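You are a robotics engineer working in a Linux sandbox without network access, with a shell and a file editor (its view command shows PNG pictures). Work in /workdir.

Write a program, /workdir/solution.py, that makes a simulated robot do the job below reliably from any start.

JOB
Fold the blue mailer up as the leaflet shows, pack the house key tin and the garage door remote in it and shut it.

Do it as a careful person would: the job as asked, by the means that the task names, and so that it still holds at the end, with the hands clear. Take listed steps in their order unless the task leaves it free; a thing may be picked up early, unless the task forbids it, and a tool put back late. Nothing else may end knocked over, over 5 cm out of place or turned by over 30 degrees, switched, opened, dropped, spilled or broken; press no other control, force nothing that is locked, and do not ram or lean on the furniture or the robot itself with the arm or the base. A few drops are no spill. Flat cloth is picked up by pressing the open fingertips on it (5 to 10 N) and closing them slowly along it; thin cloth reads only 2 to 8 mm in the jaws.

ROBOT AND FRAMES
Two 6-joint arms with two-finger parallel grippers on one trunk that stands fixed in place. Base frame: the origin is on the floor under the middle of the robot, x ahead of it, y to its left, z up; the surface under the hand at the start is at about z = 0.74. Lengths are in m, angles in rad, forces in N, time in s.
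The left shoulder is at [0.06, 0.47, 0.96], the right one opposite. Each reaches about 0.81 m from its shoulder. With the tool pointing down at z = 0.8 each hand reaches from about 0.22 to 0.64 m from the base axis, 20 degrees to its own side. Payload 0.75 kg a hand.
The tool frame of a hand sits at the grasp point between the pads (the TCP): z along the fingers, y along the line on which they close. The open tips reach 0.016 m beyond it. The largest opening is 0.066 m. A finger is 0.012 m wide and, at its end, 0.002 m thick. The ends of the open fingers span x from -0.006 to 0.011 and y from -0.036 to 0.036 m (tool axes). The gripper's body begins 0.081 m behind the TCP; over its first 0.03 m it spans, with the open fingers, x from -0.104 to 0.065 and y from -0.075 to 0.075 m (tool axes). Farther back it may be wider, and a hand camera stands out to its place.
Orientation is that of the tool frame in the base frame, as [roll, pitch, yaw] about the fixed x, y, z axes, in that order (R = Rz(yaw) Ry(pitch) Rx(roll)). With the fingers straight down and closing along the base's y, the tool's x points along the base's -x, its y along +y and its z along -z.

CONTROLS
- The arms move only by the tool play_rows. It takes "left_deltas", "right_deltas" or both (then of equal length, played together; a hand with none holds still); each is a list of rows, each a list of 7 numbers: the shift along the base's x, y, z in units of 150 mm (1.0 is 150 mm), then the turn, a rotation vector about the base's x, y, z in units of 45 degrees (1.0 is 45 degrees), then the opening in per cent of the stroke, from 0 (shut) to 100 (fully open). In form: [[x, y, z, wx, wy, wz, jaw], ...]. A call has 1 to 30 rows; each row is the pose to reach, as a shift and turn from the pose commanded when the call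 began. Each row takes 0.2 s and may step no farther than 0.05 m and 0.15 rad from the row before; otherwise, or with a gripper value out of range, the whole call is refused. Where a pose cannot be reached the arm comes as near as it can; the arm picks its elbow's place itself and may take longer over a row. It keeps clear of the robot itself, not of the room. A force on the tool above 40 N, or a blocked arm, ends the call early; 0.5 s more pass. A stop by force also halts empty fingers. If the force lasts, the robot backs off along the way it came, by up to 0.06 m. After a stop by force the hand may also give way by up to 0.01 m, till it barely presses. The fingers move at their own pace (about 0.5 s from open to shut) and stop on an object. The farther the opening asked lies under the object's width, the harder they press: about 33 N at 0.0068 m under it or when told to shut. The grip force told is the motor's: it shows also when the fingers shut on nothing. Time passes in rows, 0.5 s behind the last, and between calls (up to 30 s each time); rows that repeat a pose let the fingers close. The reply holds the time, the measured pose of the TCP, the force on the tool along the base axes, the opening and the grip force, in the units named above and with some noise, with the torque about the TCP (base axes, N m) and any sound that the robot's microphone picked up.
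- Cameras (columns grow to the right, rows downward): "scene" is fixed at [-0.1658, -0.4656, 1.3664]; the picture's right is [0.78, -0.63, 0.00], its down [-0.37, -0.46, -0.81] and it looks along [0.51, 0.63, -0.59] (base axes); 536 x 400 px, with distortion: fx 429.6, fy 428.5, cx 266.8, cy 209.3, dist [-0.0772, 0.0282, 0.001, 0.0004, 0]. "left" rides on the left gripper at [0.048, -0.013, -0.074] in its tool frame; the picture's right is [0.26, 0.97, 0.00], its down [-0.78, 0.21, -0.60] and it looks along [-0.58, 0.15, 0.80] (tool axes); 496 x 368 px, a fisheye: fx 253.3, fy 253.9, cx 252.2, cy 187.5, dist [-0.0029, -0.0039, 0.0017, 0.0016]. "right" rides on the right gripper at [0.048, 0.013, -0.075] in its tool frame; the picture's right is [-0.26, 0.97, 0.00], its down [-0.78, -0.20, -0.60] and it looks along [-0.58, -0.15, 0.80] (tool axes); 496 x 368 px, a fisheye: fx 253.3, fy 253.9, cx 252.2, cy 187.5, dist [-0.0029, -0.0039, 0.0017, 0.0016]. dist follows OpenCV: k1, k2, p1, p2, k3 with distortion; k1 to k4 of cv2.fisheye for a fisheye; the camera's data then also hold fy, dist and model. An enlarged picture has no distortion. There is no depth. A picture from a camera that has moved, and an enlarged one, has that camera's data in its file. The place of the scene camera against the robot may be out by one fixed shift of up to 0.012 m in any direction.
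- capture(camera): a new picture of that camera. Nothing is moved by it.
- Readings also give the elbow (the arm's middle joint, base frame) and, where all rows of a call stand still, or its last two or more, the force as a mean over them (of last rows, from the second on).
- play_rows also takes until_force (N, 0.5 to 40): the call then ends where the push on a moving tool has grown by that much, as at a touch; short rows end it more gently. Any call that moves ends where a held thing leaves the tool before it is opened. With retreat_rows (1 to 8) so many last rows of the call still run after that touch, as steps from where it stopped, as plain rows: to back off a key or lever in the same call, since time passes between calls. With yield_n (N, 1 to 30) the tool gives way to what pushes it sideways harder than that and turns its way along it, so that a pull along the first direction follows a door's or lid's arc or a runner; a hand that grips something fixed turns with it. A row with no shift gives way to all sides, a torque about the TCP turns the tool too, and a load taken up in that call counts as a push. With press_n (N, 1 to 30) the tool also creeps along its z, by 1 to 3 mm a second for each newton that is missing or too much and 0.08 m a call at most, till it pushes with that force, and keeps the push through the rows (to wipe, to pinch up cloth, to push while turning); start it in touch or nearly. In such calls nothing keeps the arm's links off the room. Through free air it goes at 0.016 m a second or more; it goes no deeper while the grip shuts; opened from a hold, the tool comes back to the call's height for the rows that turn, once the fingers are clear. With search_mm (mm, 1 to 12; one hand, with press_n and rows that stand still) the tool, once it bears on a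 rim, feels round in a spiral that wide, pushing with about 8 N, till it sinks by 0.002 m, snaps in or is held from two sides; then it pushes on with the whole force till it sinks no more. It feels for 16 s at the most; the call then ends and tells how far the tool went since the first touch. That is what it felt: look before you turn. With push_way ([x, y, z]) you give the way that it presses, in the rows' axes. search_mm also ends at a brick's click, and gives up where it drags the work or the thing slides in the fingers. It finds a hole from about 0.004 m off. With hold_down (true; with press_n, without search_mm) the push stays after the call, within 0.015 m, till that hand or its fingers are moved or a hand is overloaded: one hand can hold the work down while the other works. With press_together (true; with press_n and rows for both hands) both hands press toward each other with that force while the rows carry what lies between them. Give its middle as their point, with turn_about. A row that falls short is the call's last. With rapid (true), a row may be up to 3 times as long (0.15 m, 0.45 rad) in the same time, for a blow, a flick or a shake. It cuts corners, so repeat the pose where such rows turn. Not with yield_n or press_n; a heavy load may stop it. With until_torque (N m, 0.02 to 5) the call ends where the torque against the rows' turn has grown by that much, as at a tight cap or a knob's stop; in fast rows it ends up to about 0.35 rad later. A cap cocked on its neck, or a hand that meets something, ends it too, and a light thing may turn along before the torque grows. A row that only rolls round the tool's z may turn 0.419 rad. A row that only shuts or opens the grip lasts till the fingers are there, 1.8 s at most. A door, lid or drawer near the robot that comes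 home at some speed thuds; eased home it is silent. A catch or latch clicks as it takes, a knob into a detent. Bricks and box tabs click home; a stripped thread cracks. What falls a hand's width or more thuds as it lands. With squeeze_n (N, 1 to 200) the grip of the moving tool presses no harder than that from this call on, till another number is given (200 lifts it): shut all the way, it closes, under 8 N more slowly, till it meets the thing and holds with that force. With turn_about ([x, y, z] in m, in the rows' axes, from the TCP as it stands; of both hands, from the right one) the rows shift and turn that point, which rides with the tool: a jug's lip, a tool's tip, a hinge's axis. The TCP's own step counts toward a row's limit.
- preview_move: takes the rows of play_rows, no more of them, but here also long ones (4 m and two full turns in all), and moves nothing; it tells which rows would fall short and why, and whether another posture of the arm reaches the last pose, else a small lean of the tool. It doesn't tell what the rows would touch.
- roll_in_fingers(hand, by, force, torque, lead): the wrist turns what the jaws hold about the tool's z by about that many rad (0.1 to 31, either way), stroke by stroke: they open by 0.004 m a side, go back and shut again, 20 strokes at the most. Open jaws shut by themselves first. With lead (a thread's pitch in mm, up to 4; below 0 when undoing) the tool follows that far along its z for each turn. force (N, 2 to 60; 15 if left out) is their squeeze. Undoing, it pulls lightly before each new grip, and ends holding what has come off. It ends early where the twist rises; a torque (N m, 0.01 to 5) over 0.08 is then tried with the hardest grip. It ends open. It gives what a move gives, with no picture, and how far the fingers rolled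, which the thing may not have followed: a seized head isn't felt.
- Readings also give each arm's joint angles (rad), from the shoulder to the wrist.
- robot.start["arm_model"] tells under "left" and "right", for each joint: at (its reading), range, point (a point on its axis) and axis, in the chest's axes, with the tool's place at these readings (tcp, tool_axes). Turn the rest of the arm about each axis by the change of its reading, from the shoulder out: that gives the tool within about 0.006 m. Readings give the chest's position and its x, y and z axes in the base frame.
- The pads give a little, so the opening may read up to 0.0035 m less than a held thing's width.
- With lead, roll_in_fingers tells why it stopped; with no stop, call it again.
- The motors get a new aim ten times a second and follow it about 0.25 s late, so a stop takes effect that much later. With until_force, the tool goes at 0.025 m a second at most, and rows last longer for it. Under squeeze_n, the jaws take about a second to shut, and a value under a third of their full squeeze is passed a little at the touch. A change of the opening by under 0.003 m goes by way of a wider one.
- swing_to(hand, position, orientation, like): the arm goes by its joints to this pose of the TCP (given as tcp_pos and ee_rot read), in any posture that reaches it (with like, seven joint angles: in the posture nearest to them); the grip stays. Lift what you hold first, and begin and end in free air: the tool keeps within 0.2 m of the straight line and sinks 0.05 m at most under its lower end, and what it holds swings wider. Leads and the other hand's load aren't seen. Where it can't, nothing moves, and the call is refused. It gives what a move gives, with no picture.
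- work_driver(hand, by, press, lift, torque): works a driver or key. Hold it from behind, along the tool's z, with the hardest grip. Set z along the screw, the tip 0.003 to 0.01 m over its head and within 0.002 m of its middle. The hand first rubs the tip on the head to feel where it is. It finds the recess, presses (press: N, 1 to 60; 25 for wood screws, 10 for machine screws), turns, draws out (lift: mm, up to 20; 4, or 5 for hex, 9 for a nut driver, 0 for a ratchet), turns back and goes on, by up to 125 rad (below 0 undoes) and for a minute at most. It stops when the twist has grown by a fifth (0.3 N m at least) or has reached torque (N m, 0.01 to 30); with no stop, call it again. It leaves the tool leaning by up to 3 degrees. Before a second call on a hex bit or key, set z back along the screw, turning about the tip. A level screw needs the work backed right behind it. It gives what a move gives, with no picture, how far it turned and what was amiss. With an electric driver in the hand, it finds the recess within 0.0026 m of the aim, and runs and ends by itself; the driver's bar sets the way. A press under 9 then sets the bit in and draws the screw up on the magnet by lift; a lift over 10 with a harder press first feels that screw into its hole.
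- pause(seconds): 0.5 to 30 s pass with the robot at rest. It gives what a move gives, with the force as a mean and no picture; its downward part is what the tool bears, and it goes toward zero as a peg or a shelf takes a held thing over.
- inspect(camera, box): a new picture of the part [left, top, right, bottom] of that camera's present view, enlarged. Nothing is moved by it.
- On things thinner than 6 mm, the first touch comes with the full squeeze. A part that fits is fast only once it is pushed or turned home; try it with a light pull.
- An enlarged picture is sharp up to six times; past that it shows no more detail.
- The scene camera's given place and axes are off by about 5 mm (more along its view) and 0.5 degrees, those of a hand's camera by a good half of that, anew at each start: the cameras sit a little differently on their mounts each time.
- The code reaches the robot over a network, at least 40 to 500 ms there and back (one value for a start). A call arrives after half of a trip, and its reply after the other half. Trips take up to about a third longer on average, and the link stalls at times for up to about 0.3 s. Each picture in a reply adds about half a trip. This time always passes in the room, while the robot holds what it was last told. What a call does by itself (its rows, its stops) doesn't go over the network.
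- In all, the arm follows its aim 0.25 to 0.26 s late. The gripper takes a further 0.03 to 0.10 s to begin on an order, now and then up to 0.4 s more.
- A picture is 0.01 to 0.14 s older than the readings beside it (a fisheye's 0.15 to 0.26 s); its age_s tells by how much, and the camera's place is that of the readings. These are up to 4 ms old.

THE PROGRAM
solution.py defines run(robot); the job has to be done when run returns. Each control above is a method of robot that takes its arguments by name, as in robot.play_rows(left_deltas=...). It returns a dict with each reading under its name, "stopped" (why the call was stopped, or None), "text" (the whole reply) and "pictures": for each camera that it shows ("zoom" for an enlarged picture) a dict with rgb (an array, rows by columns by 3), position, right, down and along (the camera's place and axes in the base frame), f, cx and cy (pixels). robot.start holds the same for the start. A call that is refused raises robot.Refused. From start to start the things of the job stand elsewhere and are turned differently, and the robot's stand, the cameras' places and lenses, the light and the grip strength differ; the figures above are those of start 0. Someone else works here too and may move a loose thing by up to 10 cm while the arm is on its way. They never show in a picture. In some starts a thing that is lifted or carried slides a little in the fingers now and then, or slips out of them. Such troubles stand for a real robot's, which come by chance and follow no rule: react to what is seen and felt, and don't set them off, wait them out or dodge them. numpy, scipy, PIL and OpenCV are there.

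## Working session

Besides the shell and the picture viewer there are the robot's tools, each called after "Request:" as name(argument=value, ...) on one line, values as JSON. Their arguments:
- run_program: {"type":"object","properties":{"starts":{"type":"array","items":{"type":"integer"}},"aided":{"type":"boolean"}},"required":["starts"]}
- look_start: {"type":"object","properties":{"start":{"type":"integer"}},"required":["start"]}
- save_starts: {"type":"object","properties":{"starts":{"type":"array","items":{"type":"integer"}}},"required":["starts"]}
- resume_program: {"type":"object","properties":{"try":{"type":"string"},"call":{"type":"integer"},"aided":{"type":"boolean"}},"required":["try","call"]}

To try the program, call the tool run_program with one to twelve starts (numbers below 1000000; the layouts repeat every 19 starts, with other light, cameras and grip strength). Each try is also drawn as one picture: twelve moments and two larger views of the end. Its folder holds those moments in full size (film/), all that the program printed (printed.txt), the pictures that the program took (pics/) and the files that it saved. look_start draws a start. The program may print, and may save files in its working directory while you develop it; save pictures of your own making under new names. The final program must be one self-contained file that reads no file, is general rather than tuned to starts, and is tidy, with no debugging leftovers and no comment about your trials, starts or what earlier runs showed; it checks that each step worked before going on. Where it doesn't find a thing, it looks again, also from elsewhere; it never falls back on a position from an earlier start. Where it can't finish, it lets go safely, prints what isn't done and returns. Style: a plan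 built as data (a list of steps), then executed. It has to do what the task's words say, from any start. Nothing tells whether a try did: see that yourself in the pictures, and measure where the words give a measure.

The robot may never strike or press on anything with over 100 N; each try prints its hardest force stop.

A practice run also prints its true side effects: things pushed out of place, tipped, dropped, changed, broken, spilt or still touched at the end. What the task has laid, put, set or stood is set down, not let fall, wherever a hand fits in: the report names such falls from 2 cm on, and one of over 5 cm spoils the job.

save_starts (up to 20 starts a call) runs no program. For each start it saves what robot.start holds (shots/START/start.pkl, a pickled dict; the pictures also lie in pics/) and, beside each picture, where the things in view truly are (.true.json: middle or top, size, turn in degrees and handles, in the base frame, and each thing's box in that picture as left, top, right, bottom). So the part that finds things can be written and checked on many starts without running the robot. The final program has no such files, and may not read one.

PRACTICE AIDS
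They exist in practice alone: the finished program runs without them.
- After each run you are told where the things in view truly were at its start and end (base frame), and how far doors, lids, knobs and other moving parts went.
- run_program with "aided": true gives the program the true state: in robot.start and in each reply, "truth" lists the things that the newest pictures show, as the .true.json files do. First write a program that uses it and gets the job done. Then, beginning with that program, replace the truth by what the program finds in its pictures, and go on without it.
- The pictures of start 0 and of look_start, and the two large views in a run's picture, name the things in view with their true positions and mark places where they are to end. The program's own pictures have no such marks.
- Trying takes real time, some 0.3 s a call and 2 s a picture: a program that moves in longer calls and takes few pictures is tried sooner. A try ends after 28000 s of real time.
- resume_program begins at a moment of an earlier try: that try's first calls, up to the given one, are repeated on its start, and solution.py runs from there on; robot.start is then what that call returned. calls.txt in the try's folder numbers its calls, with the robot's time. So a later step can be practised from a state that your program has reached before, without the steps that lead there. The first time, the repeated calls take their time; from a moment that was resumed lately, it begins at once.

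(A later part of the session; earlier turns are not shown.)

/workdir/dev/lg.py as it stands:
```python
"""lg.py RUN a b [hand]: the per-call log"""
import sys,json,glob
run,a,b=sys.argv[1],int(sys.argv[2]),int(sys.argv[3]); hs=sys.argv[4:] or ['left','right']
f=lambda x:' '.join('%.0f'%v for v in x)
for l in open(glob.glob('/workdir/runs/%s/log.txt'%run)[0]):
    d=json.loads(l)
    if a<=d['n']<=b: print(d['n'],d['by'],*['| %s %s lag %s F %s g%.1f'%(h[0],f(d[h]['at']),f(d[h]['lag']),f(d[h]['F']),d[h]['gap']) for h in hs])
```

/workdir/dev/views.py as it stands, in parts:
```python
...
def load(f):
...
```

```bash
cd /workdir; cat dev/dry.py; for r in runs/065_start*; do echo $r; grep -E "TRUE end(4|5|6|7|8|9|10)|fail|click" $r/dev.txt | cut -c1-150; done
```

```text
"""dry run of solution.py with ideal arms; reports clearances"""
import sys,pickle,numpy as np,os,runpy
from scipy.spatial import cKDTree
from scipy.spatial.transform import Rotation as Rot
import cv2
M={}; exec(compile(open('/workdir/solution.py').read(),'solution.py','exec'),M); os.makedirs('/tmp/dry',exist_ok=True); os.chdir('/tmp/dry')
def loft(levels,step=4):
    P=[]
    for (d0,*a),(d1,*b) in zip(levels,levels[1:]):
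        for k in np.linspace(0,1,int((d1-d0)/step)+2):
            x0,x1,y0,y1=np.array(a)*(1-k)+np.array(b)*k; d=d0+(d1-d0)*k
            xs=np.linspace(x0,x1,int((x1-x0)/step)+2); ys=np.linspace(y0,y1,int((y1-y0)/step)+2)
            if (d==levels[0][0] or d==levels[-1][0]): P+=[(x,y,-d) for x in xs for y in ys]
            else: P+=[(x,y,-d) for x in xs for y in (y0,y1)]+[(x,y,-d) for x in (x0,x1) for y in ys]
    return np.array(P)
def bx(d0,d1,*a): return loft([(d0,*a),(d1,*a)],7)
FING=loft([(0,-6,6,0,2),(50,-23,21,4.5,22.5),(66,-29,26,6,26),(77,-27,24,7,26),(88,-20,20,7,26)])
def parts(h,jaw):
    fy=-13 if h=='left' else 13
    return {'finger':np.r_[FING+[0,jaw/2,0],(FING+[0,jaw/2,0])*[1,-1,1]],**BODY,'cube':CUBE+[0,fy,0]}
BODY={'bar':np.r_[bx(88,118,-21,21,-76,76),bx(100,120,-37,28,-35,35)],'d405':np.r_[bx(111,155,-117,-68,-24,24),bx(128,150,-68,-40,-12,12)],'wrist':np.r_[bx(100,150,-40,14,-18,18),bx(150,225,-31,31,-31,31)]}
CUBE=np.r_[bx(87,110,40,62,-11,11),bx(98,106,20,40,-4,4)]
def cloud(arm,q,jaw):
    p,R=arm.tip(q); C={k:v@R.T+p for k,v in parts(arm.name,jaw).items()}
    _,_,A,P=arm.chain(q+arm.bias); w=p-R[:,2]*200; e=P[2]; ax=A[3]*np.sign(A[3]@(w-e)); L=(w-e)@ax
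    n=np.cross(ax,[0,0,1]); n/=np.linalg.norm(n); m=np.cross(ax,n)
    C['forearm']=np.array([w-ax*s+32*(n*np.cos(t)+m*np.sin(t)) for s in np.arange(0,L,12) for t in np.arange(0,6.28,0.52)])
    return C
def pdist(P,name,pose):
    R,t=pose; Q=(P-t)@R; dz=abs(Q[:,2]-1.5)-1.5; poly=np.array(M['PANELS'][name][3],float)
    near=(dz<12)&(Q[:,:2]>poly.min(0)-12).all(1)&(Q[:,:2]<poly.max(0)+12).all(1)
    if not near.any(): return 99
    Q=Q[near]; dz=dz[near]; c=poly.astype('f4')
    e=np.array([max(0,-cv2.pointPolygonTest(c,(float(x),float(y)),True)) for x,y in Q[:,:2]])
    return np.where(e>0,np.hypot(e,np.maximum(dz,0)),dz).min()
def clearances(g,Q,J,hands):
    C={h:cloud(g.arms[h],Q[h],J[h]) for h in Q}; out={}; poses=M['panel_poses'](g.state)
    for h in hands:
        for k,P in C[h].items():
            if k!='finger': out[h[0]+'.'+k+'/table']=P[:,2].min()
            out[h[0]+'.'+k+'/stand']=np.hypot(np.maximum(P[:,0]-180,0),np.maximum(P[:,2]-117,0)).min()-8
            out[h[0]+'.'+k+'/leaflet']=np.hypot(np.maximum((650+P[:,2]*0.35-P[:,0])*0.94,0),np.maximum(abs(P[:,1]-110)-230,0)).min()-8
            out[h[0]+'.'+k+'/vases']=min(np.linalg.norm(np.maximum([1,-1,1]*(P-c),0)[:,[0]]*0+np.maximum(np.c_[c[0]-P[:,0],P[:,1]-c[1],P[:,2]-c[2]],0),axis=1).min() for c in (np.array([378,-435,155]),np.array([275,-400,50])))-10
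            L=g.frame.local(P); r=getattr(g,'roll',0); c=np.array([0,-np.sign(r)*121,0]); L=(L-c)@M['spin']((1,0,0),r)+c
            if L[:,2].min()<215 and k!='finger' and 'x' in g.state:
                for n in poses:
                    if k=='finger' and abs(poses[n][0][2,2]-1)<1e-3 and poses[n][1][2]<1 and not r: continue
                    out[h[0]+'.'+k+'/'+n]=pdist(L,n,poses[n])+((4.6 if J[h]>4 or not getattr(g,'pinch',{}).get(h) else 9) if k=='finger' else 0)
    for k,P in C['left'].items():
        T=cKDTree(P)
        for m,S in C['right'].items(): out['l.%s/r.%s'%(k,m)]=min(99,T.query(S,distance_upper_bound=30)[0].min())-8
    return out
class Mock:
    dry=None
    class Refused(Exception): pass
    def __init__(s):
        s.start=pickle.load(open('/workdir/shots/11/start.pkl','rb')); s.r=dict(s.start,text='',stopped=None); s.t=0; s.q=None; s.n=0; s.place=eval(os.environ.get('PLACE','370,53,-7'))
    def play_rows(s,**k):
        g=s.dry; s.n+=1; s.r=dict(s.r); hs=[h for h in g.arms if h+'_deltas' in k]; n=len(k[hs[0]+'_deltas']); worst={}; s.t+=n*.2+.7
        if s.q is None: s.q={h:a.q.copy() for h,a in g.arms.items()}; s.aim={h:a.q.copy() for h,a in g.arms.items()}; s.j={h:66 for h in g.arms}
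        P0={h:g.arms[h].forward(s.aim[h]) for h in hs}; qs={h:[] for h in hs}; last={h:np.zeros(6) for h in hs}
        for i in range(n):
            for h in hs:
                a=g.arms[h]; w=np.array(k[h+'_deltas'][i]); p=P0[h][0]+w[:3]*150; R=Rot.from_rotvec(w[3:6]*np.pi/4).as_matrix()@P0[h][1]
                if np.linalg.norm(w[:3]-last[h][:3])*150>50 or (Rot.from_rotvec(w[3:6]*np.pi/4)*Rot.from_rotvec(last[h][3:6]*np.pi/4).inv()).magnitude()>.15: print('   ROW TOO LONG',h,i)
                last[h]=w; s.aim[h]=a.inverse(p,R,s.aim[h]); s.q[h]=np.clip(s.q[h],s.aim[h]-M['PLAY'],s.aim[h]+M['PLAY']); s.j[h]=w[6]*.66; qs[h].append(np.degrees(s.q[h]))
            if s.n>=SKIP and (i%2==0 or i==n-1):
                for key,v in clearances(g,s.q,s.j,hs).items():
                    if v<worst.get(key,(99,))[0]: worst[key]=(v,i+1)
        note=''
        for h in hs:
            p,R=g.arms[h].forward(s.q[h]); s.r[h+'_tcp_pos']=(p+M['TABLE'])/1000; s.r[h+'_ee_rot']=Rot.from_matrix(R).as_euler('xyz'); s.r[h+'_joint angles']=np.insert(s.q[h],2,0); s.r[h+'_finger_gap']=s.j[h]/1000
            Q=np.array(qs[h])
            if os.environ.get('Q') or abs(Q[:,4]).min()<(27 if k.get('press_n') else 16) or abs(Q[:,[3,5]]).max()>163 or Q[:,1].max()>66 or Q[:,2].min()<14: note+=' %s q%s q5min %.0f'%(h[0],Q[-1].round().astype(int),abs(Q[:,4]).min())
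        bad=' '.join('%s=%.0f@%d'%(k,*v) for k,v in worst.items() if v[0]<4)
        if (bad or note) and s.n>=SKIP:
            f=sys._getframe()
            while f.f_code.co_name in ('play_rows','play','go','swing','together','call','move','jaws','press','rise','look','look_round'): f=f.f_back
            print('#%d %s:%d (%d rows)'%(s.n,f.f_code.co_name,f.f_lineno,n),note,bad)
        return s.r
    def swing_to(s,hand,position,orientation,like):
        h=hand; s.q[h]=np.delete(like,2); s.aim[h]=s.q[h].copy(); s.r=dict(s.r); s.r[h+'_tcp_pos']=position; s.r[h+'_ee_rot']=orientation; s.r[h+'_joint angles']=like; s.t+=4; print('flip',np.degrees(like).round()); return s.r
    def setup(s,job,G): G['require']=lambda *a:0; G['LOG']=print
    def pause(s,seconds): s.t+=seconds; return s.r
if __name__=='__main__':
    SKIP=int(sys.argv[1]) if len(sys.argv)>1 else 0
    m=Mock(); M['run'](m); print('time %.0f s, %d calls'%(m.t,m.n))
runs/065_start1
#132 TRUE end4 back=89 front=94 lid=-62 RBE=-32
#151 TRUE end5 back=77 front=90 LBE=67
#162 TRUE end6 LFE=73
#193 TRUE end7 RBE=68
#204 TRUE end8 RFE=75
   sound #219 click
#225 TRUE end9 back=73 RBE=89 RFE=89 RI=100 RO=90 RT=80
   sound #260 click
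#266 TRUE end10 LBE=89 LFE=89 LI=96 LO=90 LT=83
#411 TRUE fail14 flap=-3 LW=103 lid=68
runs/065_start11
#146 TRUE end4 back=88 front=94 lid=-56 RBE=-30
#165 TRUE end5 back=76 front=90 LBE=66
#176 TRUE end6 LFE=74
#207 TRUE end7 RBE=72
#218 TRUE end8 RFE=76
!! Trouble('the right tab has not clicked home') [('fold_side', 1017), ('require', 703)]
#239 TRUE fail9 RFE=86 RI=67 RT=36
runs/065_start14
#149 TRUE end4 back=84 front=95 lid=-53 RBE=-16
#168 TRUE end5 back=78 front=89 LBE=72
#179 TRUE end6 LFE=73
#210 TRUE end7 RBE=69
#221 TRUE end8 RFE=75
   sound #232 click
#242 TRUE end9 back=72 RBE=89 RI=93 RO=90 RT=86
   sound #273 click
#283 TRUE end10 LBE=89 LFE=89 LI=92 LO=90 LT=88 RFE=89
#410 TRUE fail14 lid=63
runs/065_start7
#137 TRUE fail3 LFE=-3 RFE=-3
```

```bash
cd /workdir; cat > dev/tc.py <<'E'
"""tc.py RUN key.. : true angles at each saved view"""
import sys,glob,pickle
for r in sorted(glob.glob('/workdir/runs/'+sys.argv[1])):
    out=[]
    for f in sorted(glob.glob(r+'/v*.pkl')):
        T=pickle.load(open(f,'rb'))['truth']
        if any(abs(T.get(k,0))>5 for k in sys.argv[2:]): out.append(f.split('/')[-1][2:4]+f.split('_')[-1][:4]+':'+'/'.join('%.1f'%T.get(k,0) for k in sys.argv[2:]))
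    print(r.split('/')[-1],*out)
E
python3 dev/tc.py '06[56]_start1*' back lid; sed -n 112,155p runs/066_start1/calls.txt | cut -c1-90
```

```text
065_start1 10back:88.6/-62.2 11hold:86.5/-62.2 12ear.:76.8/-62.2 13ear.:76.9/-62.2 15hold:76.9/-62.2 16hold:77.1/-62.2 17ear.:78.6/-62.2 18ear.:78.7/-62.2 19side:72.6/0.0 21hold:72.6/-62.1 22hold:72.7/-62.1 23side:72.1/0.0 25thin:72.1/-61.9 26thin:72.1/-61.9 27thin:72.1/-61.9 28thin:72.1/-61.9 29thin:72.1/-61.9 30pack:72.1/-61.9 31held:72.1/-61.9 35thin:72.1/-62.2 37pack:72.1/0.0 38held:72.1/-62.2 42lid.:0.0/-62.2 43lid.:72.2/8.3 44wing:72.3/7.7 45tuck:72.6/62.5 46tuck:73.4/67.5
065_start11 13back:88.4/-56.4 14hold:85.4/-56.7 15ear.:76.1/-56.8 16ear.:76.1/-56.8 18hold:76.1/-56.8 19hold:76.8/-57.5 20ear.:77.6/-57.6 21ear.:77.7/-57.7 22side:74.3/0.0
065_start14 14back:84.5/-53.4 15hold:80.5/-54.5 16ear.:78.2/-54.7 17ear.:78.1/-54.7 19hold:78.1/-54.7 20hold:77.6/-55.2 21ear.:76.4/-55.4 22ear.:76.4/-55.4 23side:71.6/0.0 25hold:71.6/-55.7 26hold:71.5/-55.7 27side:71.3/0.0 29thin:71.3/-55.9 30thin:71.3/-55.9 31thin:71.3/-55.9 32pack:71.3/-55.9 33held:71.3/-55.9 34pack:71.3/0.0 35thin:71.3/0.0 37thin:71.3/-56.0 39pack:71.3/0.0 40held:71.3/-56.0 45lid.:71.4/9.3 46wing:71.5/7.7 47tuck:71.8/62.8 48tuck:71.9/62.9 49tuck:71.9/63.0
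066_start1 10back:89.4/-56.5 11hold:87.8/-56.6 12ear.:81.3/-57.0 13ear.:81.3/-57.0 15hold:81.3/-57.0 16hold:81.0/-57.8 17ear.:78.4/-57.8 18ear.:78.9/-58.4 19side:76.0/-59.9 21hold:76.0/-60.0 22hold:76.0/-60.3 23side:72.8/0.0 25hold:72.8/-60.4 26hold:73.4/0.0 27side:72.3/0.0
066_start11 13back:89.4/-58.7 14hold:87.5/-58.7 15ear.:77.5/-59.1 16ear.:77.5/-59.2 18hold:77.5/-59.2 19hold:77.9/-59.4 20ear.:77.2/-59.4 21ear.:77.2/-59.5 22side:76.2/0.0 24hold:76.1/-61.2 25hold:76.0/-61.2 26side:74.0/0.0 28hold:74.0/-61.4 29hold:74.1/0.0 30side:72.6/0.0
066_start14
066_start16 17back:89.3/-57.8 18hold:86.4/-58.0 19ear.:77.3/-58.3 20ear.:77.3/-58.3 22hold:77.3/-58.3 23hold:77.6/-58.7 24ear.:78.3/-58.7 25ear.:78.3/-58.7 27hold:75.6/0.0 28hold:75.6/0.0 31hold:75.6/0.0
112 209.5 s capture
113 209.7 s capture
114 212.5 s play_rows
115 216.6 s play_rows
116 217.7 s play_rows
117 219.6 s play_rows
118 221.2 s play_rows
119 226.8 s play_rows
120 228.3 s play_rows
121 229.4 s play_rows
122 230.2 s play_rows
123 257.8 s pause
124 285.3 s pause
125 312.9 s pause
126 315.9 s play_rows
127 318.1 s play_rows
128 319.2 s play_rows
129 322.6 s play_rows
130 323.7 s pause
131 323.7 s capture
132 323.8 s capture
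133 324.6 s inspect
134 325.7 s pause
135 328.5 s play_rows
136 331.9 s play_rows
137 332.7 s play_rows
138 333.5 s play_rows
139 336.3 s play_rows
140 337.3 s pause
141 337.4 s capture
142 337.4 s capture
143 341.1 s play_rows
144 342.4 s play_rows
145 343.6 s play_rows
146 347.6 s play_rows
147 350.2 s play_rows
148 352.6 s play_rows
149 353.6 s pause
150 353.7 s capture
151 353.8 s capture
152 354.5 s inspect
153 355.6 s pause
154 358.5 s play_rows
155 359.6 s play_rows
```

```bash
cd /workdir; python3 dev/lg.py 066_start1 113 129; ls runs/066_start1/film runs/066_start1/z*; cat dev/mont.py
```

```text
114 fold_back | l 18 120 164 lag -1 -2 1 F 0 2 -0 g66.1 | r -44 -61 62 lag -0 1 -1 F 1 -1 2 g1.8
115 fold_back | l 220 76 119 lag 2 -0 -2 F -4 3 2 g50.1 | r -44 -63 60 lag -0 -1 -3 F -0 -0 2 g1.8
116 fold_back | l 209 68 80 lag -3 -1 1 F -3 5 2 g50.1 | r -44 -63 60 lag -1 -1 -3 F 0 0 2 g1.8
117 fold_back | l 176 37 65 lag 0 0 -0 F -3 4 1 g50.1 | r -45 -63 60 lag -1 -1 -3 F -0 -0 2 g1.8
118 pinch | l 177 36 65 lag 1 -1 -0 F -3 5 2 g1.9 | r -45 -63 60 lag -1 -1 -3 F -0 -0 2 g1.8
119 fold_back | l 87 50 120 lag 18 -0 10 F 7 8 6 g2.2 | r -44 -46 36 lag -0 -3 -0 F -12 -6 6 g2.2
120 fold_back | l 53 50 92 lag 8 -0 8 F 6 10 14 g2.0 | r -43 -46 36 lag 0 -3 -0 F -11 -6 7 g2.2
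121 fold_back | l 52 48 87 lag 16 -2 12 F 10 16 19 g2.1 | r -43 -48 36 lag 0 -5 -0 F -11 -8 8 g1.8
122 fold_back | l 50 47 85 lag 21 -3 13 F 13 17 20 g2.4 | r -43 -48 36 lag 0 -5 -0 F -11 -8 9 g1.8
123 fold_back | l 43 48 81 lag 14 -2 9 F 7 5 11 g1.7 | r -43 -48 36 lag 1 -5 -1 F -9 -6 10 g2.2
124 fold_back | l 41 49 79 lag 12 -1 7 F 6 5 12 g1.6 | r -42 -48 36 lag 1 -5 -1 F -7 -7 10 g2.1
125 fold_back | l 40 49 78 lag 12 -1 6 F 6 6 12 g1.6 | r -42 -48 36 lag 2 -5 -1 F -7 -6 10 g2.1
126 fold_back | l 99 52 90 lag 2 2 0 F -3 5 4 g1.6 | r -42 -44 36 lag 2 -1 -0 F -3 -3 6 g1.9
127 fold_back | l 100 51 90 lag 2 1 -0 F -1 2 0 g29.7 | r -41 -44 36 lag 2 -1 -0 F -3 -3 6 g1.9
128 fold_back | l 131 87 107 lag 2 2 1 F 2 -3 -4 g29.7 | r -41 -44 36 lag 3 -1 -0 F -2 -1 5 g1.8
129 fold_back | l 77 115 181 lag 1 -2 1 F -0 1 -2 g65.4 | r -41 -43 36 lag 3 0 -0 F -1 -2 6 g1.8
runs/066_start1/z094_end3.png
runs/066_start1/z133_end4.png
runs/066_start1/z152_end5.png
runs/066_start1/z163_end6.png
runs/066_start1/z194_end7.png
runs/066_start1/z205_end8.png
runs/066_start1/z227_fail9.png
runs/066_start1/z269_fail9.png
runs/066_start1/z310_fail9.png

runs/066_start1/film:
00_0s.png
01_33s.png
02_62s.png
03_90s.png
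04_118s.png
05_148s.png
06_176s.png
07_220s.png
08_332s.png
09_411s.png
10_510s.png
11_600s.png
import sys,glob
from PIL import Image, ImageDraw
cols=int(sys.argv[1]); sc=float(sys.argv[2]); fs=[]
for a in sys.argv[3:]: fs+=sorted(glob.glob(a))
ims=[Image.open(f).convert('RGB') for f in fs]
W=int(max(i.size[0] for i in ims)*sc);H=int(max(i.size[1] for i in ims)*sc)
M=Image.new('RGB',(W*cols,H*((len(ims)+cols-1)//cols)))
for j,(f,im) in enumerate(zip(fs,ims)):
    im=im.resize((int(im.size[0]*sc),int(im.size[1]*sc)),Image.LANCZOS); ImageDraw.Draw(im).text((3,3),f.split('/')[-1][:-4],fill=(255,255,0))
    M.paste(im,((j%cols)*W,(j//cols)*H))
M.save('/workdir/pics/m0.png')
```

View /workdir/runs/066_start1/film.png

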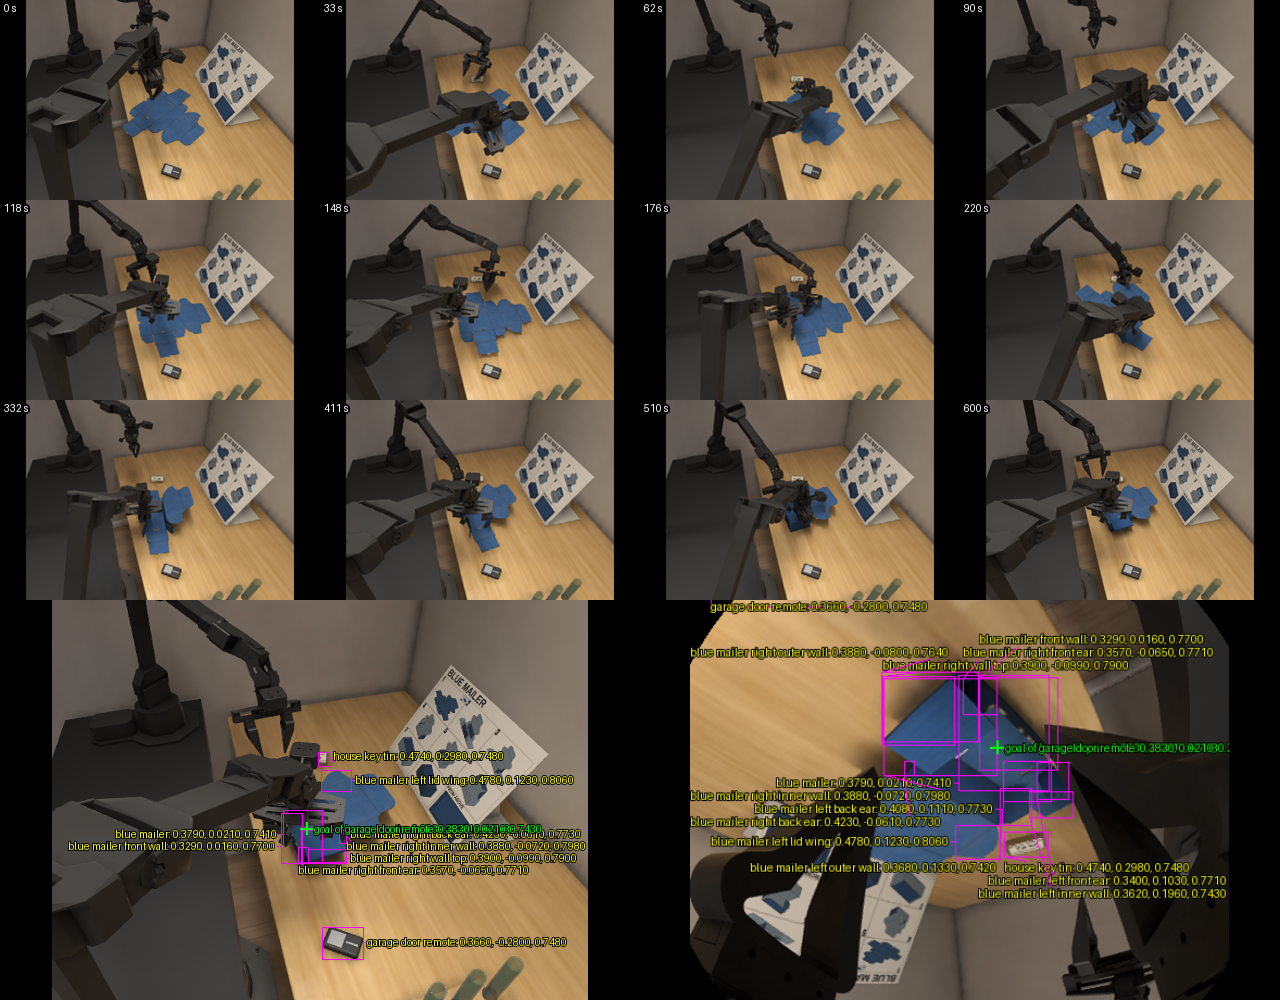

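```bash
cd /workdir; python3 dev/lg.py 065_start1 211 220 right; echo; python3 dev/lg.py 065_start11 225 234 right; echo;  python3 dev/lg.py 065_start14 228 237 right; echo; python3 dev/lg.py 066_start1 212 222 right; for r in runs/066_start*; do echo $r; grep -E "TRUE (fold_side|fail9|end9)" $r/dev.txt | head -3; done; grep -n "EACH=" runs/066_start1/solution.py
```

```text
211 fold_side | r 14 -68 52 lag 0 -1 -4 F -4 -6 4 g45.4
212 fold_side | r 11 -73 16 lag -3 0 -7 F -4 -5 2 g27.5
213 fold_side | r 16 -79 16 lag 2 -6 -7 F -4 -8 6 g8.8
214 fold_side | r 14 -80 17 lag -0 -2 -6 F 6 5 0 g8.7
215 fold_side | r 15 -81 17 lag 1 -2 -4 F -6 -8 4 g9.4
216 fold_side | r 9 -83 3 lag -5 -4 -18 F 5 5 -3 g22.2
217 fold_side | r 7 -70 76 lag -1 -2 -6 F 1 0 1 g0.0
218 fold_side | r 8 -65 65 lag -0 1 -1 F -3 -3 2 g0.0
219 fold_side | r 10 -62 59 lag 2 4 -7 F -8 -7 12 g0.0
220 fold_side | r 12 -101 97 lag -2 -1 -13 F 4 1 -3 g0.0

225 fold_side | r 13 -69 51 lag -1 -3 -5 F -2 -3 4 g44.9
226 fold_side | r 11 -74 17 lag -3 -1 -6 F -4 -4 3 g26.9
227 fold_side | r 15 -80 17 lag 1 -7 -5 F -4 -8 6 g8.8
228 fold_side | r 12 -80 17 lag -2 -3 -6 F 6 6 2 g8.8
229 fold_side | r 14 -82 18 lag -0 -3 -2 F -6 -8 5 g9.4
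230 fold_side | r 9 -82 7 lag -5 -3 -14 F 6 6 -1 g22.5
231 fold_side | r 7 -70 75 lag -1 -2 -7 F 2 0 2 g0.1
232 fold_side | r 7 -66 66 lag -1 -0 0 F -4 -2 2 g0.1
233 fold_side | r 9 -58 60 lag 1 8 -6 F -3 2 11 g0.1
234 fold_side | r 9 -108 94 lag -5 -8 -16 F 3 2 -3 g0.1

228 fold_side | r 12 -70 54 lag -2 -3 -3 F -4 -4 2 g45.8
229 fold_side | r 10 -75 19 lag -4 -2 -4 F -5 -3 2 g27.2
230 fold_side | r 14 -79 18 lag -0 -6 -4 F -5 -8 5 g8.8
231 fold_side | r 11 -80 18 lag -3 -3 -5 F 6 7 -0 g8.7
232 fold_side | r 11 -81 18 lag -3 -2 -3 F -4 -6 4 g9.4
233 fold_side | r 8 -85 4 lag -6 -6 -17 F 5 6 -2 g21.9
234 fold_side | r 6 -71 77 lag -2 -3 -5 F 1 0 1 g0.0
235 fold_side | r 5 -66 65 lag -3 0 -1 F -3 -2 2 g0.0
236 fold_side | r 8 -62 58 lag -0 4 -8 F -8 -9 12 g0.0
237 fold_side | r 12 -104 97 lag -2 -4 -13 F 4 2 -3 g0.0

212 fold_side | r 14 -68 52 lag 0 -1 -5 F -5 -5 3 g45.2
213 fold_side | r 12 -74 16 lag -2 -0 -7 F -5 -4 1 g27.0
214 fold_side | r 16 -80 16 lag 2 -6 -7 F -4 -9 4 g8.9
215 fold_side | r 13 -80 16 lag -1 -3 -7 F 3 3 -4 g8.6
216 fold_side | r 15 -81 16 lag 1 -2 -4 F -5 -8 5 g8.7
217 fold_side | r 17 -81 3 lag 3 -2 -18 F -9 -11 20 g10.0
218 fold_side | r 19 -81 3 lag 2 -0 0 F -6 -9 22 g20.2
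219 fold_side | r 15 -81 62 lag 7 -13 -20 F 3 -12 2 g4.9
220 fold_side | r 23 -77 63 lag 15 -11 -3 F 4 -23 -0 g4.8
221 fold_side | r 32 -72 60 lag 24 -6 -6 F -2 -28 14 g4.0
222 fold_side | r -14 -88 71 lag -28 12 -39 F 8 -2 -9 g4.0
runs/066_start1
#227 TRUE fail9 lid=-60 RFE=86 RI=93 RT=-18
#269 TRUE fail9 back=73 RBE=73 RT=25
#310 TRUE fail9 
runs/066_start11
#241 TRUE fail9 RFE=86 RI=92 RT=-8
#282 TRUE fail9 back=74 RT=26
#323 TRUE fail9 RO=51
runs/066_start14
runs/066_start16
#260 TRUE fail9 RBE=90 RFE=90 RI=116 RO=90 RT=59
#282 TRUE fail9 front=81 RBE=75 RFE=79 RI=69 RO=51 RT=35
#296 TRUE fail9 
runs/066_start4
runs/066_start7
#267 TRUE fail9 LO=4 lid=-61 RFE=86 RI=91 RT=-5
#300 TRUE fail9 LO=0 RBE=90 RFE=90 RI=119 RO=90 RT=59
#322 TRUE fail9 front=84 RBE=75 RFE=82 RI=90 RO=52 RT=26
1369:EACH=(); ZOOM=True; RESUME=None; STOP=99
1398:EACH=('tuck',)
```

```bash
cd /workdir; grep -E "front|drag" runs/066_start4/dev.txt | cut -c1-140; python3 - <<'E'
import json
for run in ('066_start4','066_start1','066_start7'):
    L=[json.loads(l) for l in open('/workdir/runs/%s/log.txt'%run)]
    L=[d for d in L if d['by'] in('fold_front','take_up_play')]
    f=lambda x:' '.join('%.0f'%v for v in x)
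    print(run)
    for d in L[:(30 if run.endswith('4') else 15)]:
        print(d['n'],*['| %s %s lag %s F %s'%(h[0],f(d[h]['at']),f(d[h]['lag']),f(d[h]['F'])) for h in ('left','right')])
E
```

```text
== 3 fold_front #56 t129
#60 v6 drag m0.01 384 2 45
#71 v7 drag m0.00 387 -5 3
#84 v8 front_gaps m0.01 387 -8 1 LFE=-5 RFE=-33 z=13 roll=-4 pitch=2
#107 v9 fold_front m0.00 391 -5 2 front=2 LFE=-0 RFE=0
!! Trouble('the front wall has not stayed up') [('fold_front', 897), ('require', 716)]
== 3 fold_front #109 t236
#113 v10 drag m0.00 391 -6 2
#126 v11 front_gaps m0.01 393 -7 -0 LFE=-6 RFE=-31 z=12 roll=-4 pitch=1
#149 v12 fold_front m0.01 397 -6 0 front=1 LFE=-0 RFE=0
!! Trouble('the front wall has not stayed up') [('fold_front', 897), ('require', 716)]
== 3 fold_front #151 t318
#155 v13 drag m0.00 396 -6 0
#168 v14 front_gaps m0.01 398 -8 -1 LFE=-5 RFE=-31 z=12 roll=-4 pitch=1
#191 v15 fold_front m0.01 401 -6 -0 front=122(75) LFE=-32(-12) RFE=-50(-27)
#192 TRUE end3 front=75 LFE=-12 RFE=-27
#197 v16 hold m0.01 400 -6 -0 front=121(75) LFE=-33(-12) RFE=-50(-27)
#201 v17 hold m0.10 400 -6 -0 front=121(75) LFE=-33(-12) RFE=-50(-27)
!! Trouble('the front wall is not between the fingers') [('fold_back', 946), ('hold', 920), ('pinch', 901)]
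#214 v18 hold m0.02 400 -6 -0 front=118(75) LFE=-33(-12) RFE=-51(-27)
#218 v19 hold m0.10 400 -6 -0 front=118(75) LFE=-33(-12) RFE=-51(-27)
!! Trouble('the front wall is not between the fingers') [('fold_back', 946), ('hold', 920), ('pinch', 901)]
#231 v20 hold m0.01 400 -6 -0 front=120(75) LFE=-33(-12) RFE=-51(-27)
#235 v21 hold m0.10 400 -6 -0 front=120(75) LFE=-33(-12) RFE=-51(-27)
!! Trouble('the front wall is not between the fingers') [('fold_back', 946), ('hold', 920), ('pinch', 901)]
066_start4
85 | l 30 90 100 lag -2 1 -3 F -5 3 0 | r -105 -105 142 lag -1 -0 1 F 2 2 -2
86 | l 48 91 97 lag -2 1 -3 F -6 3 -1 | r -105 -105 142 lag -1 -0 1 F 2 1 -2
87 | l 48 90 97 lag 0 -0 0 F -5 2 2 | r -78 -46 81 lag -1 -1 -1 F -1 -4 -0
88 | l 49 90 97 lag 1 -0 0 F -4 3 0 | r -82 -47 32 lag 0 -2 -1 F 0 1 1
89 | l 49 90 97 lag 1 -0 0 F -3 2 1 | r -63 -45 21 lag -1 0 0 F 0 1 0
90 | l 22 5 56 lag -0 0 -2 F -5 5 1 | r -63 -45 21 lag -1 -0 -0 F 0 1 2
91 | l 22 4 31 lag -0 -1 1 F -3 4 2 | r -63 -45 20 lag -1 -0 -1 F 0 -0 2
92 | l 22 6 11 lag 0 1 1 F -5 5 3 | r -63 -46 20 lag -0 -1 -1 F 1 1 1
93 | l 26 2 6 lag 4 -3 -4 F -6 8 14 | r -63 -47 19 lag -1 -2 -2 F 1 -1 0
94 | l 27 2 5 lag 0 -0 -1 F -6 6 13 | r -67 -47 19 lag -1 -2 -2 F -0 2 -2
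95 | l 27 1 5 lag 1 -1 -1 F -7 7 15 | r -69 -48 18 lag -3 -3 -3 F 1 2 -2
96 | l 28 0 5 lag 2 -2 -1 F -4 5 15 | r 1 -44 36 lag 0 1 -1 F -2 -3 1
97 | l 29 0 4 lag 3 -2 -1 F -2 5 15 | r 13 -31 7 lag 12 15 -30 F -6 -7 16
98 | l 29 -0 5 lag 3 -2 -1 F -2 4 14 | r -54 -49 40 lag -3 -4 -8 F 3 4 -1
99 | l 29 2 5 lag 2 -0 -1 F 7 -8 5 | r -54 -49 40 lag -0 -0 0 F 3 4 -3
100 | l 23 10 6 lag -3 8 -22 F 5 -5 -3 | r -54 -49 40 lag -0 -0 0 F 2 5 -1
101 | l 65 76 86 lag -5 6 -24 F -0 0 -2 | r -55 -50 40 lag -1 -0 1 F 3 3 -2
102 | l 65 76 87 lag 0 -0 1 F -1 0 -3 | r -55 -46 100 lag -0 3 0 F 0 -0 -2
103 | l -61 99 161 lag 3 -4 9 F 3 -4 0 | r -81 -110 162 lag 2 -2 2 F 2 2 -2
104 | l -75 107 170 lag 3 -3 10 F 4 -3 -1 | r -81 -110 162 lag 2 -2 2 F 2 3 -2
105 | l -76 107 170 lag -0 0 -0 F 4 -5 0 | r -82 -110 162 lag -0 -0 0 F 2 3 -2
127 | l 30 89 100 lag -2 2 -3 F -6 5 1 | r -105 -106 143 lag -0 -0 1 F 1 2 -0
128 | l 48 91 96 lag -2 1 -4 F -7 3 0 | r -105 -106 143 lag -0 -0 1 F 2 1 -0
129 | l 49 91 97 lag 1 -1 1 F -3 3 0 | r -78 -46 81 lag -0 -1 -2 F -2 -5 1
130 | l 49 91 97 lag 2 -1 1 F -5 2 0 | r -82 -46 31 lag -1 -1 -2 F -0 1 2
131 | l 49 91 97 lag 2 -1 1 F -4 2 0 | r -63 -45 21 lag -1 0 0 F -0 1 1
132 | l 21 6 56 lag -1 0 -2 F -5 5 2 | r -63 -45 21 lag -1 -0 -0 F 0 1 1
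133 | l 21 5 30 lag -1 -0 -0 F -4 6 1 | r -63 -45 20 lag -1 -0 -1 F 1 -0 1
134 | l 24 6 11 lag 2 1 1 F -6 4 3 | r -63 -46 20 lag -1 -1 -1 F 0 0 1
135 | l 29 2 5 lag 7 -3 -5 F -6 8 14 | r -64 -46 19 lag -1 -2 -2 F -1 -0 -0
066_start1
71 | l 30 88 96 lag -2 2 -8 F -7 3 0 | r -94 -110 142 lag -0 -1 0 F 1 3 -1
72 | l 48 92 93 lag -2 2 -7 F -7 3 0 | r -94 -110 142 lag -0 -1 0 F 3 2 -1
73 | l 49 92 93 lag 1 -0 0 F -7 3 0 | r -76 -48 81 lag 1 -3 -2 F -1 -5 1
74 | l 49 92 93 lag 1 -0 0 F -5 2 1 | r -83 -46 32 lag -1 -0 -0 F 1 -0 2
75 | l 50 92 93 lag 1 -0 0 F -5 2 1 | r -63 -47 21 lag -1 -2 -0 F -0 0 2
76 | l 21 6 57 lag -1 1 -1 F -6 4 2 | r -63 -48 20 lag -1 -2 -1 F -1 -1 1
77 | l 23 3 32 lag 1 -2 2 F -3 2 3 | r -63 -48 20 lag -1 -3 -2 F 1 -0 1
78 | l 22 7 11 lag -0 2 1 F 3 -2 3 | r -63 -48 19 lag -1 -3 -2 F 1 -1 1
79 | l 24 6 5 lag 2 1 -5 F -7 6 17 | r -64 -48 18 lag -1 -3 -3 F -0 -0 3
80 | l 24 6 4 lag 0 -0 -0 F -6 5 15 | r -68 -48 18 lag -1 -3 -3 F -0 -0 -2
81 | l 24 5 4 lag 0 -0 -0 F -6 5 14 | r -69 -48 18 lag -2 -3 -3 F 0 1 -2
82 | l 29 7 4 lag 5 1 -1 F -4 4 14 | r -3 -43 37 lag -4 3 -0 F -3 1 5
83 | l 29 7 4 lag 6 1 -1 F -3 4 15 | r 5 -44 23 lag 4 2 -14 F -6 -11 15
84 | l 29 7 4 lag 5 1 -0 F -2 4 14 | r -51 -43 41 lag 0 3 -7 F 3 5 -2
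85 | l 28 7 5 lag 4 2 -0 F 9 -5 5 | r -52 -43 41 lag -0 0 0 F 3 4 -2
066_start7
111 | l -102 105 140 lag -1 0 0 F 2 -3 -0 | r 31 -88 100 lag -1 -1 -4 F -5 -2 1
112 | l -102 105 140 lag -1 0 1 F 2 -1 -2 | r 48 -91 96 lag -2 -1 -4 F -5 -3 0
113 | l -78 47 80 lag -0 2 -2 F -2 5 0 | r 49 -90 96 lag 0 0 0 F -5 -3 1
114 | l -82 45 32 lag -0 0 -1 F 1 -0 2 | r 49 -90 96 lag 1 1 0 F -4 -1 1
115 | l -63 46 20 lag -1 1 -1 F 0 -1 2 | r 49 -90 96 lag 1 1 0 F -2 -1 1
116 | l -63 46 20 lag -1 1 -1 F 1 -0 1 | r 19 -4 57 lag -3 1 -1 F -4 -4 0
117 | l -63 47 20 lag -1 2 -1 F 0 0 0 | r 23 -5 31 lag 1 -0 1 F -5 -4 2
118 | l -63 47 19 lag -1 2 -2 F -0 -2 2 | r 24 -4 11 lag 2 1 1 F -3 -4 2
119 | l -63 47 19 lag -1 2 -2 F -0 1 4 | r 27 1 5 lag 5 6 -5 F -5 -8 14
120 | l -65 47 20 lag 1 2 -1 F 1 -1 -1 | r 27 1 4 lag 0 0 -0 F -4 -6 13
121 | l -68 48 19 lag -2 4 -2 F -0 -2 -2 | r 27 1 4 lag 0 0 -1 F -5 -6 14
122 | l -3 42 36 lag -4 -4 -0 F -6 3 4 | r 33 2 4 lag 6 1 -1 F -4 -7 16
123 | l 6 38 24 lag 5 -8 -13 F -7 10 12 | r 33 1 4 lag 6 1 -1 F 0 -3 16
124 | l -52 48 39 lag -1 2 -9 F 3 -4 -2 | r 33 2 4 lag 6 1 -1 F 1 -2 16
125 | l -53 48 39 lag -0 -0 0 F 4 -3 -3 | r 30 -1 4 lag 4 -1 -1 F 7 6 6
```

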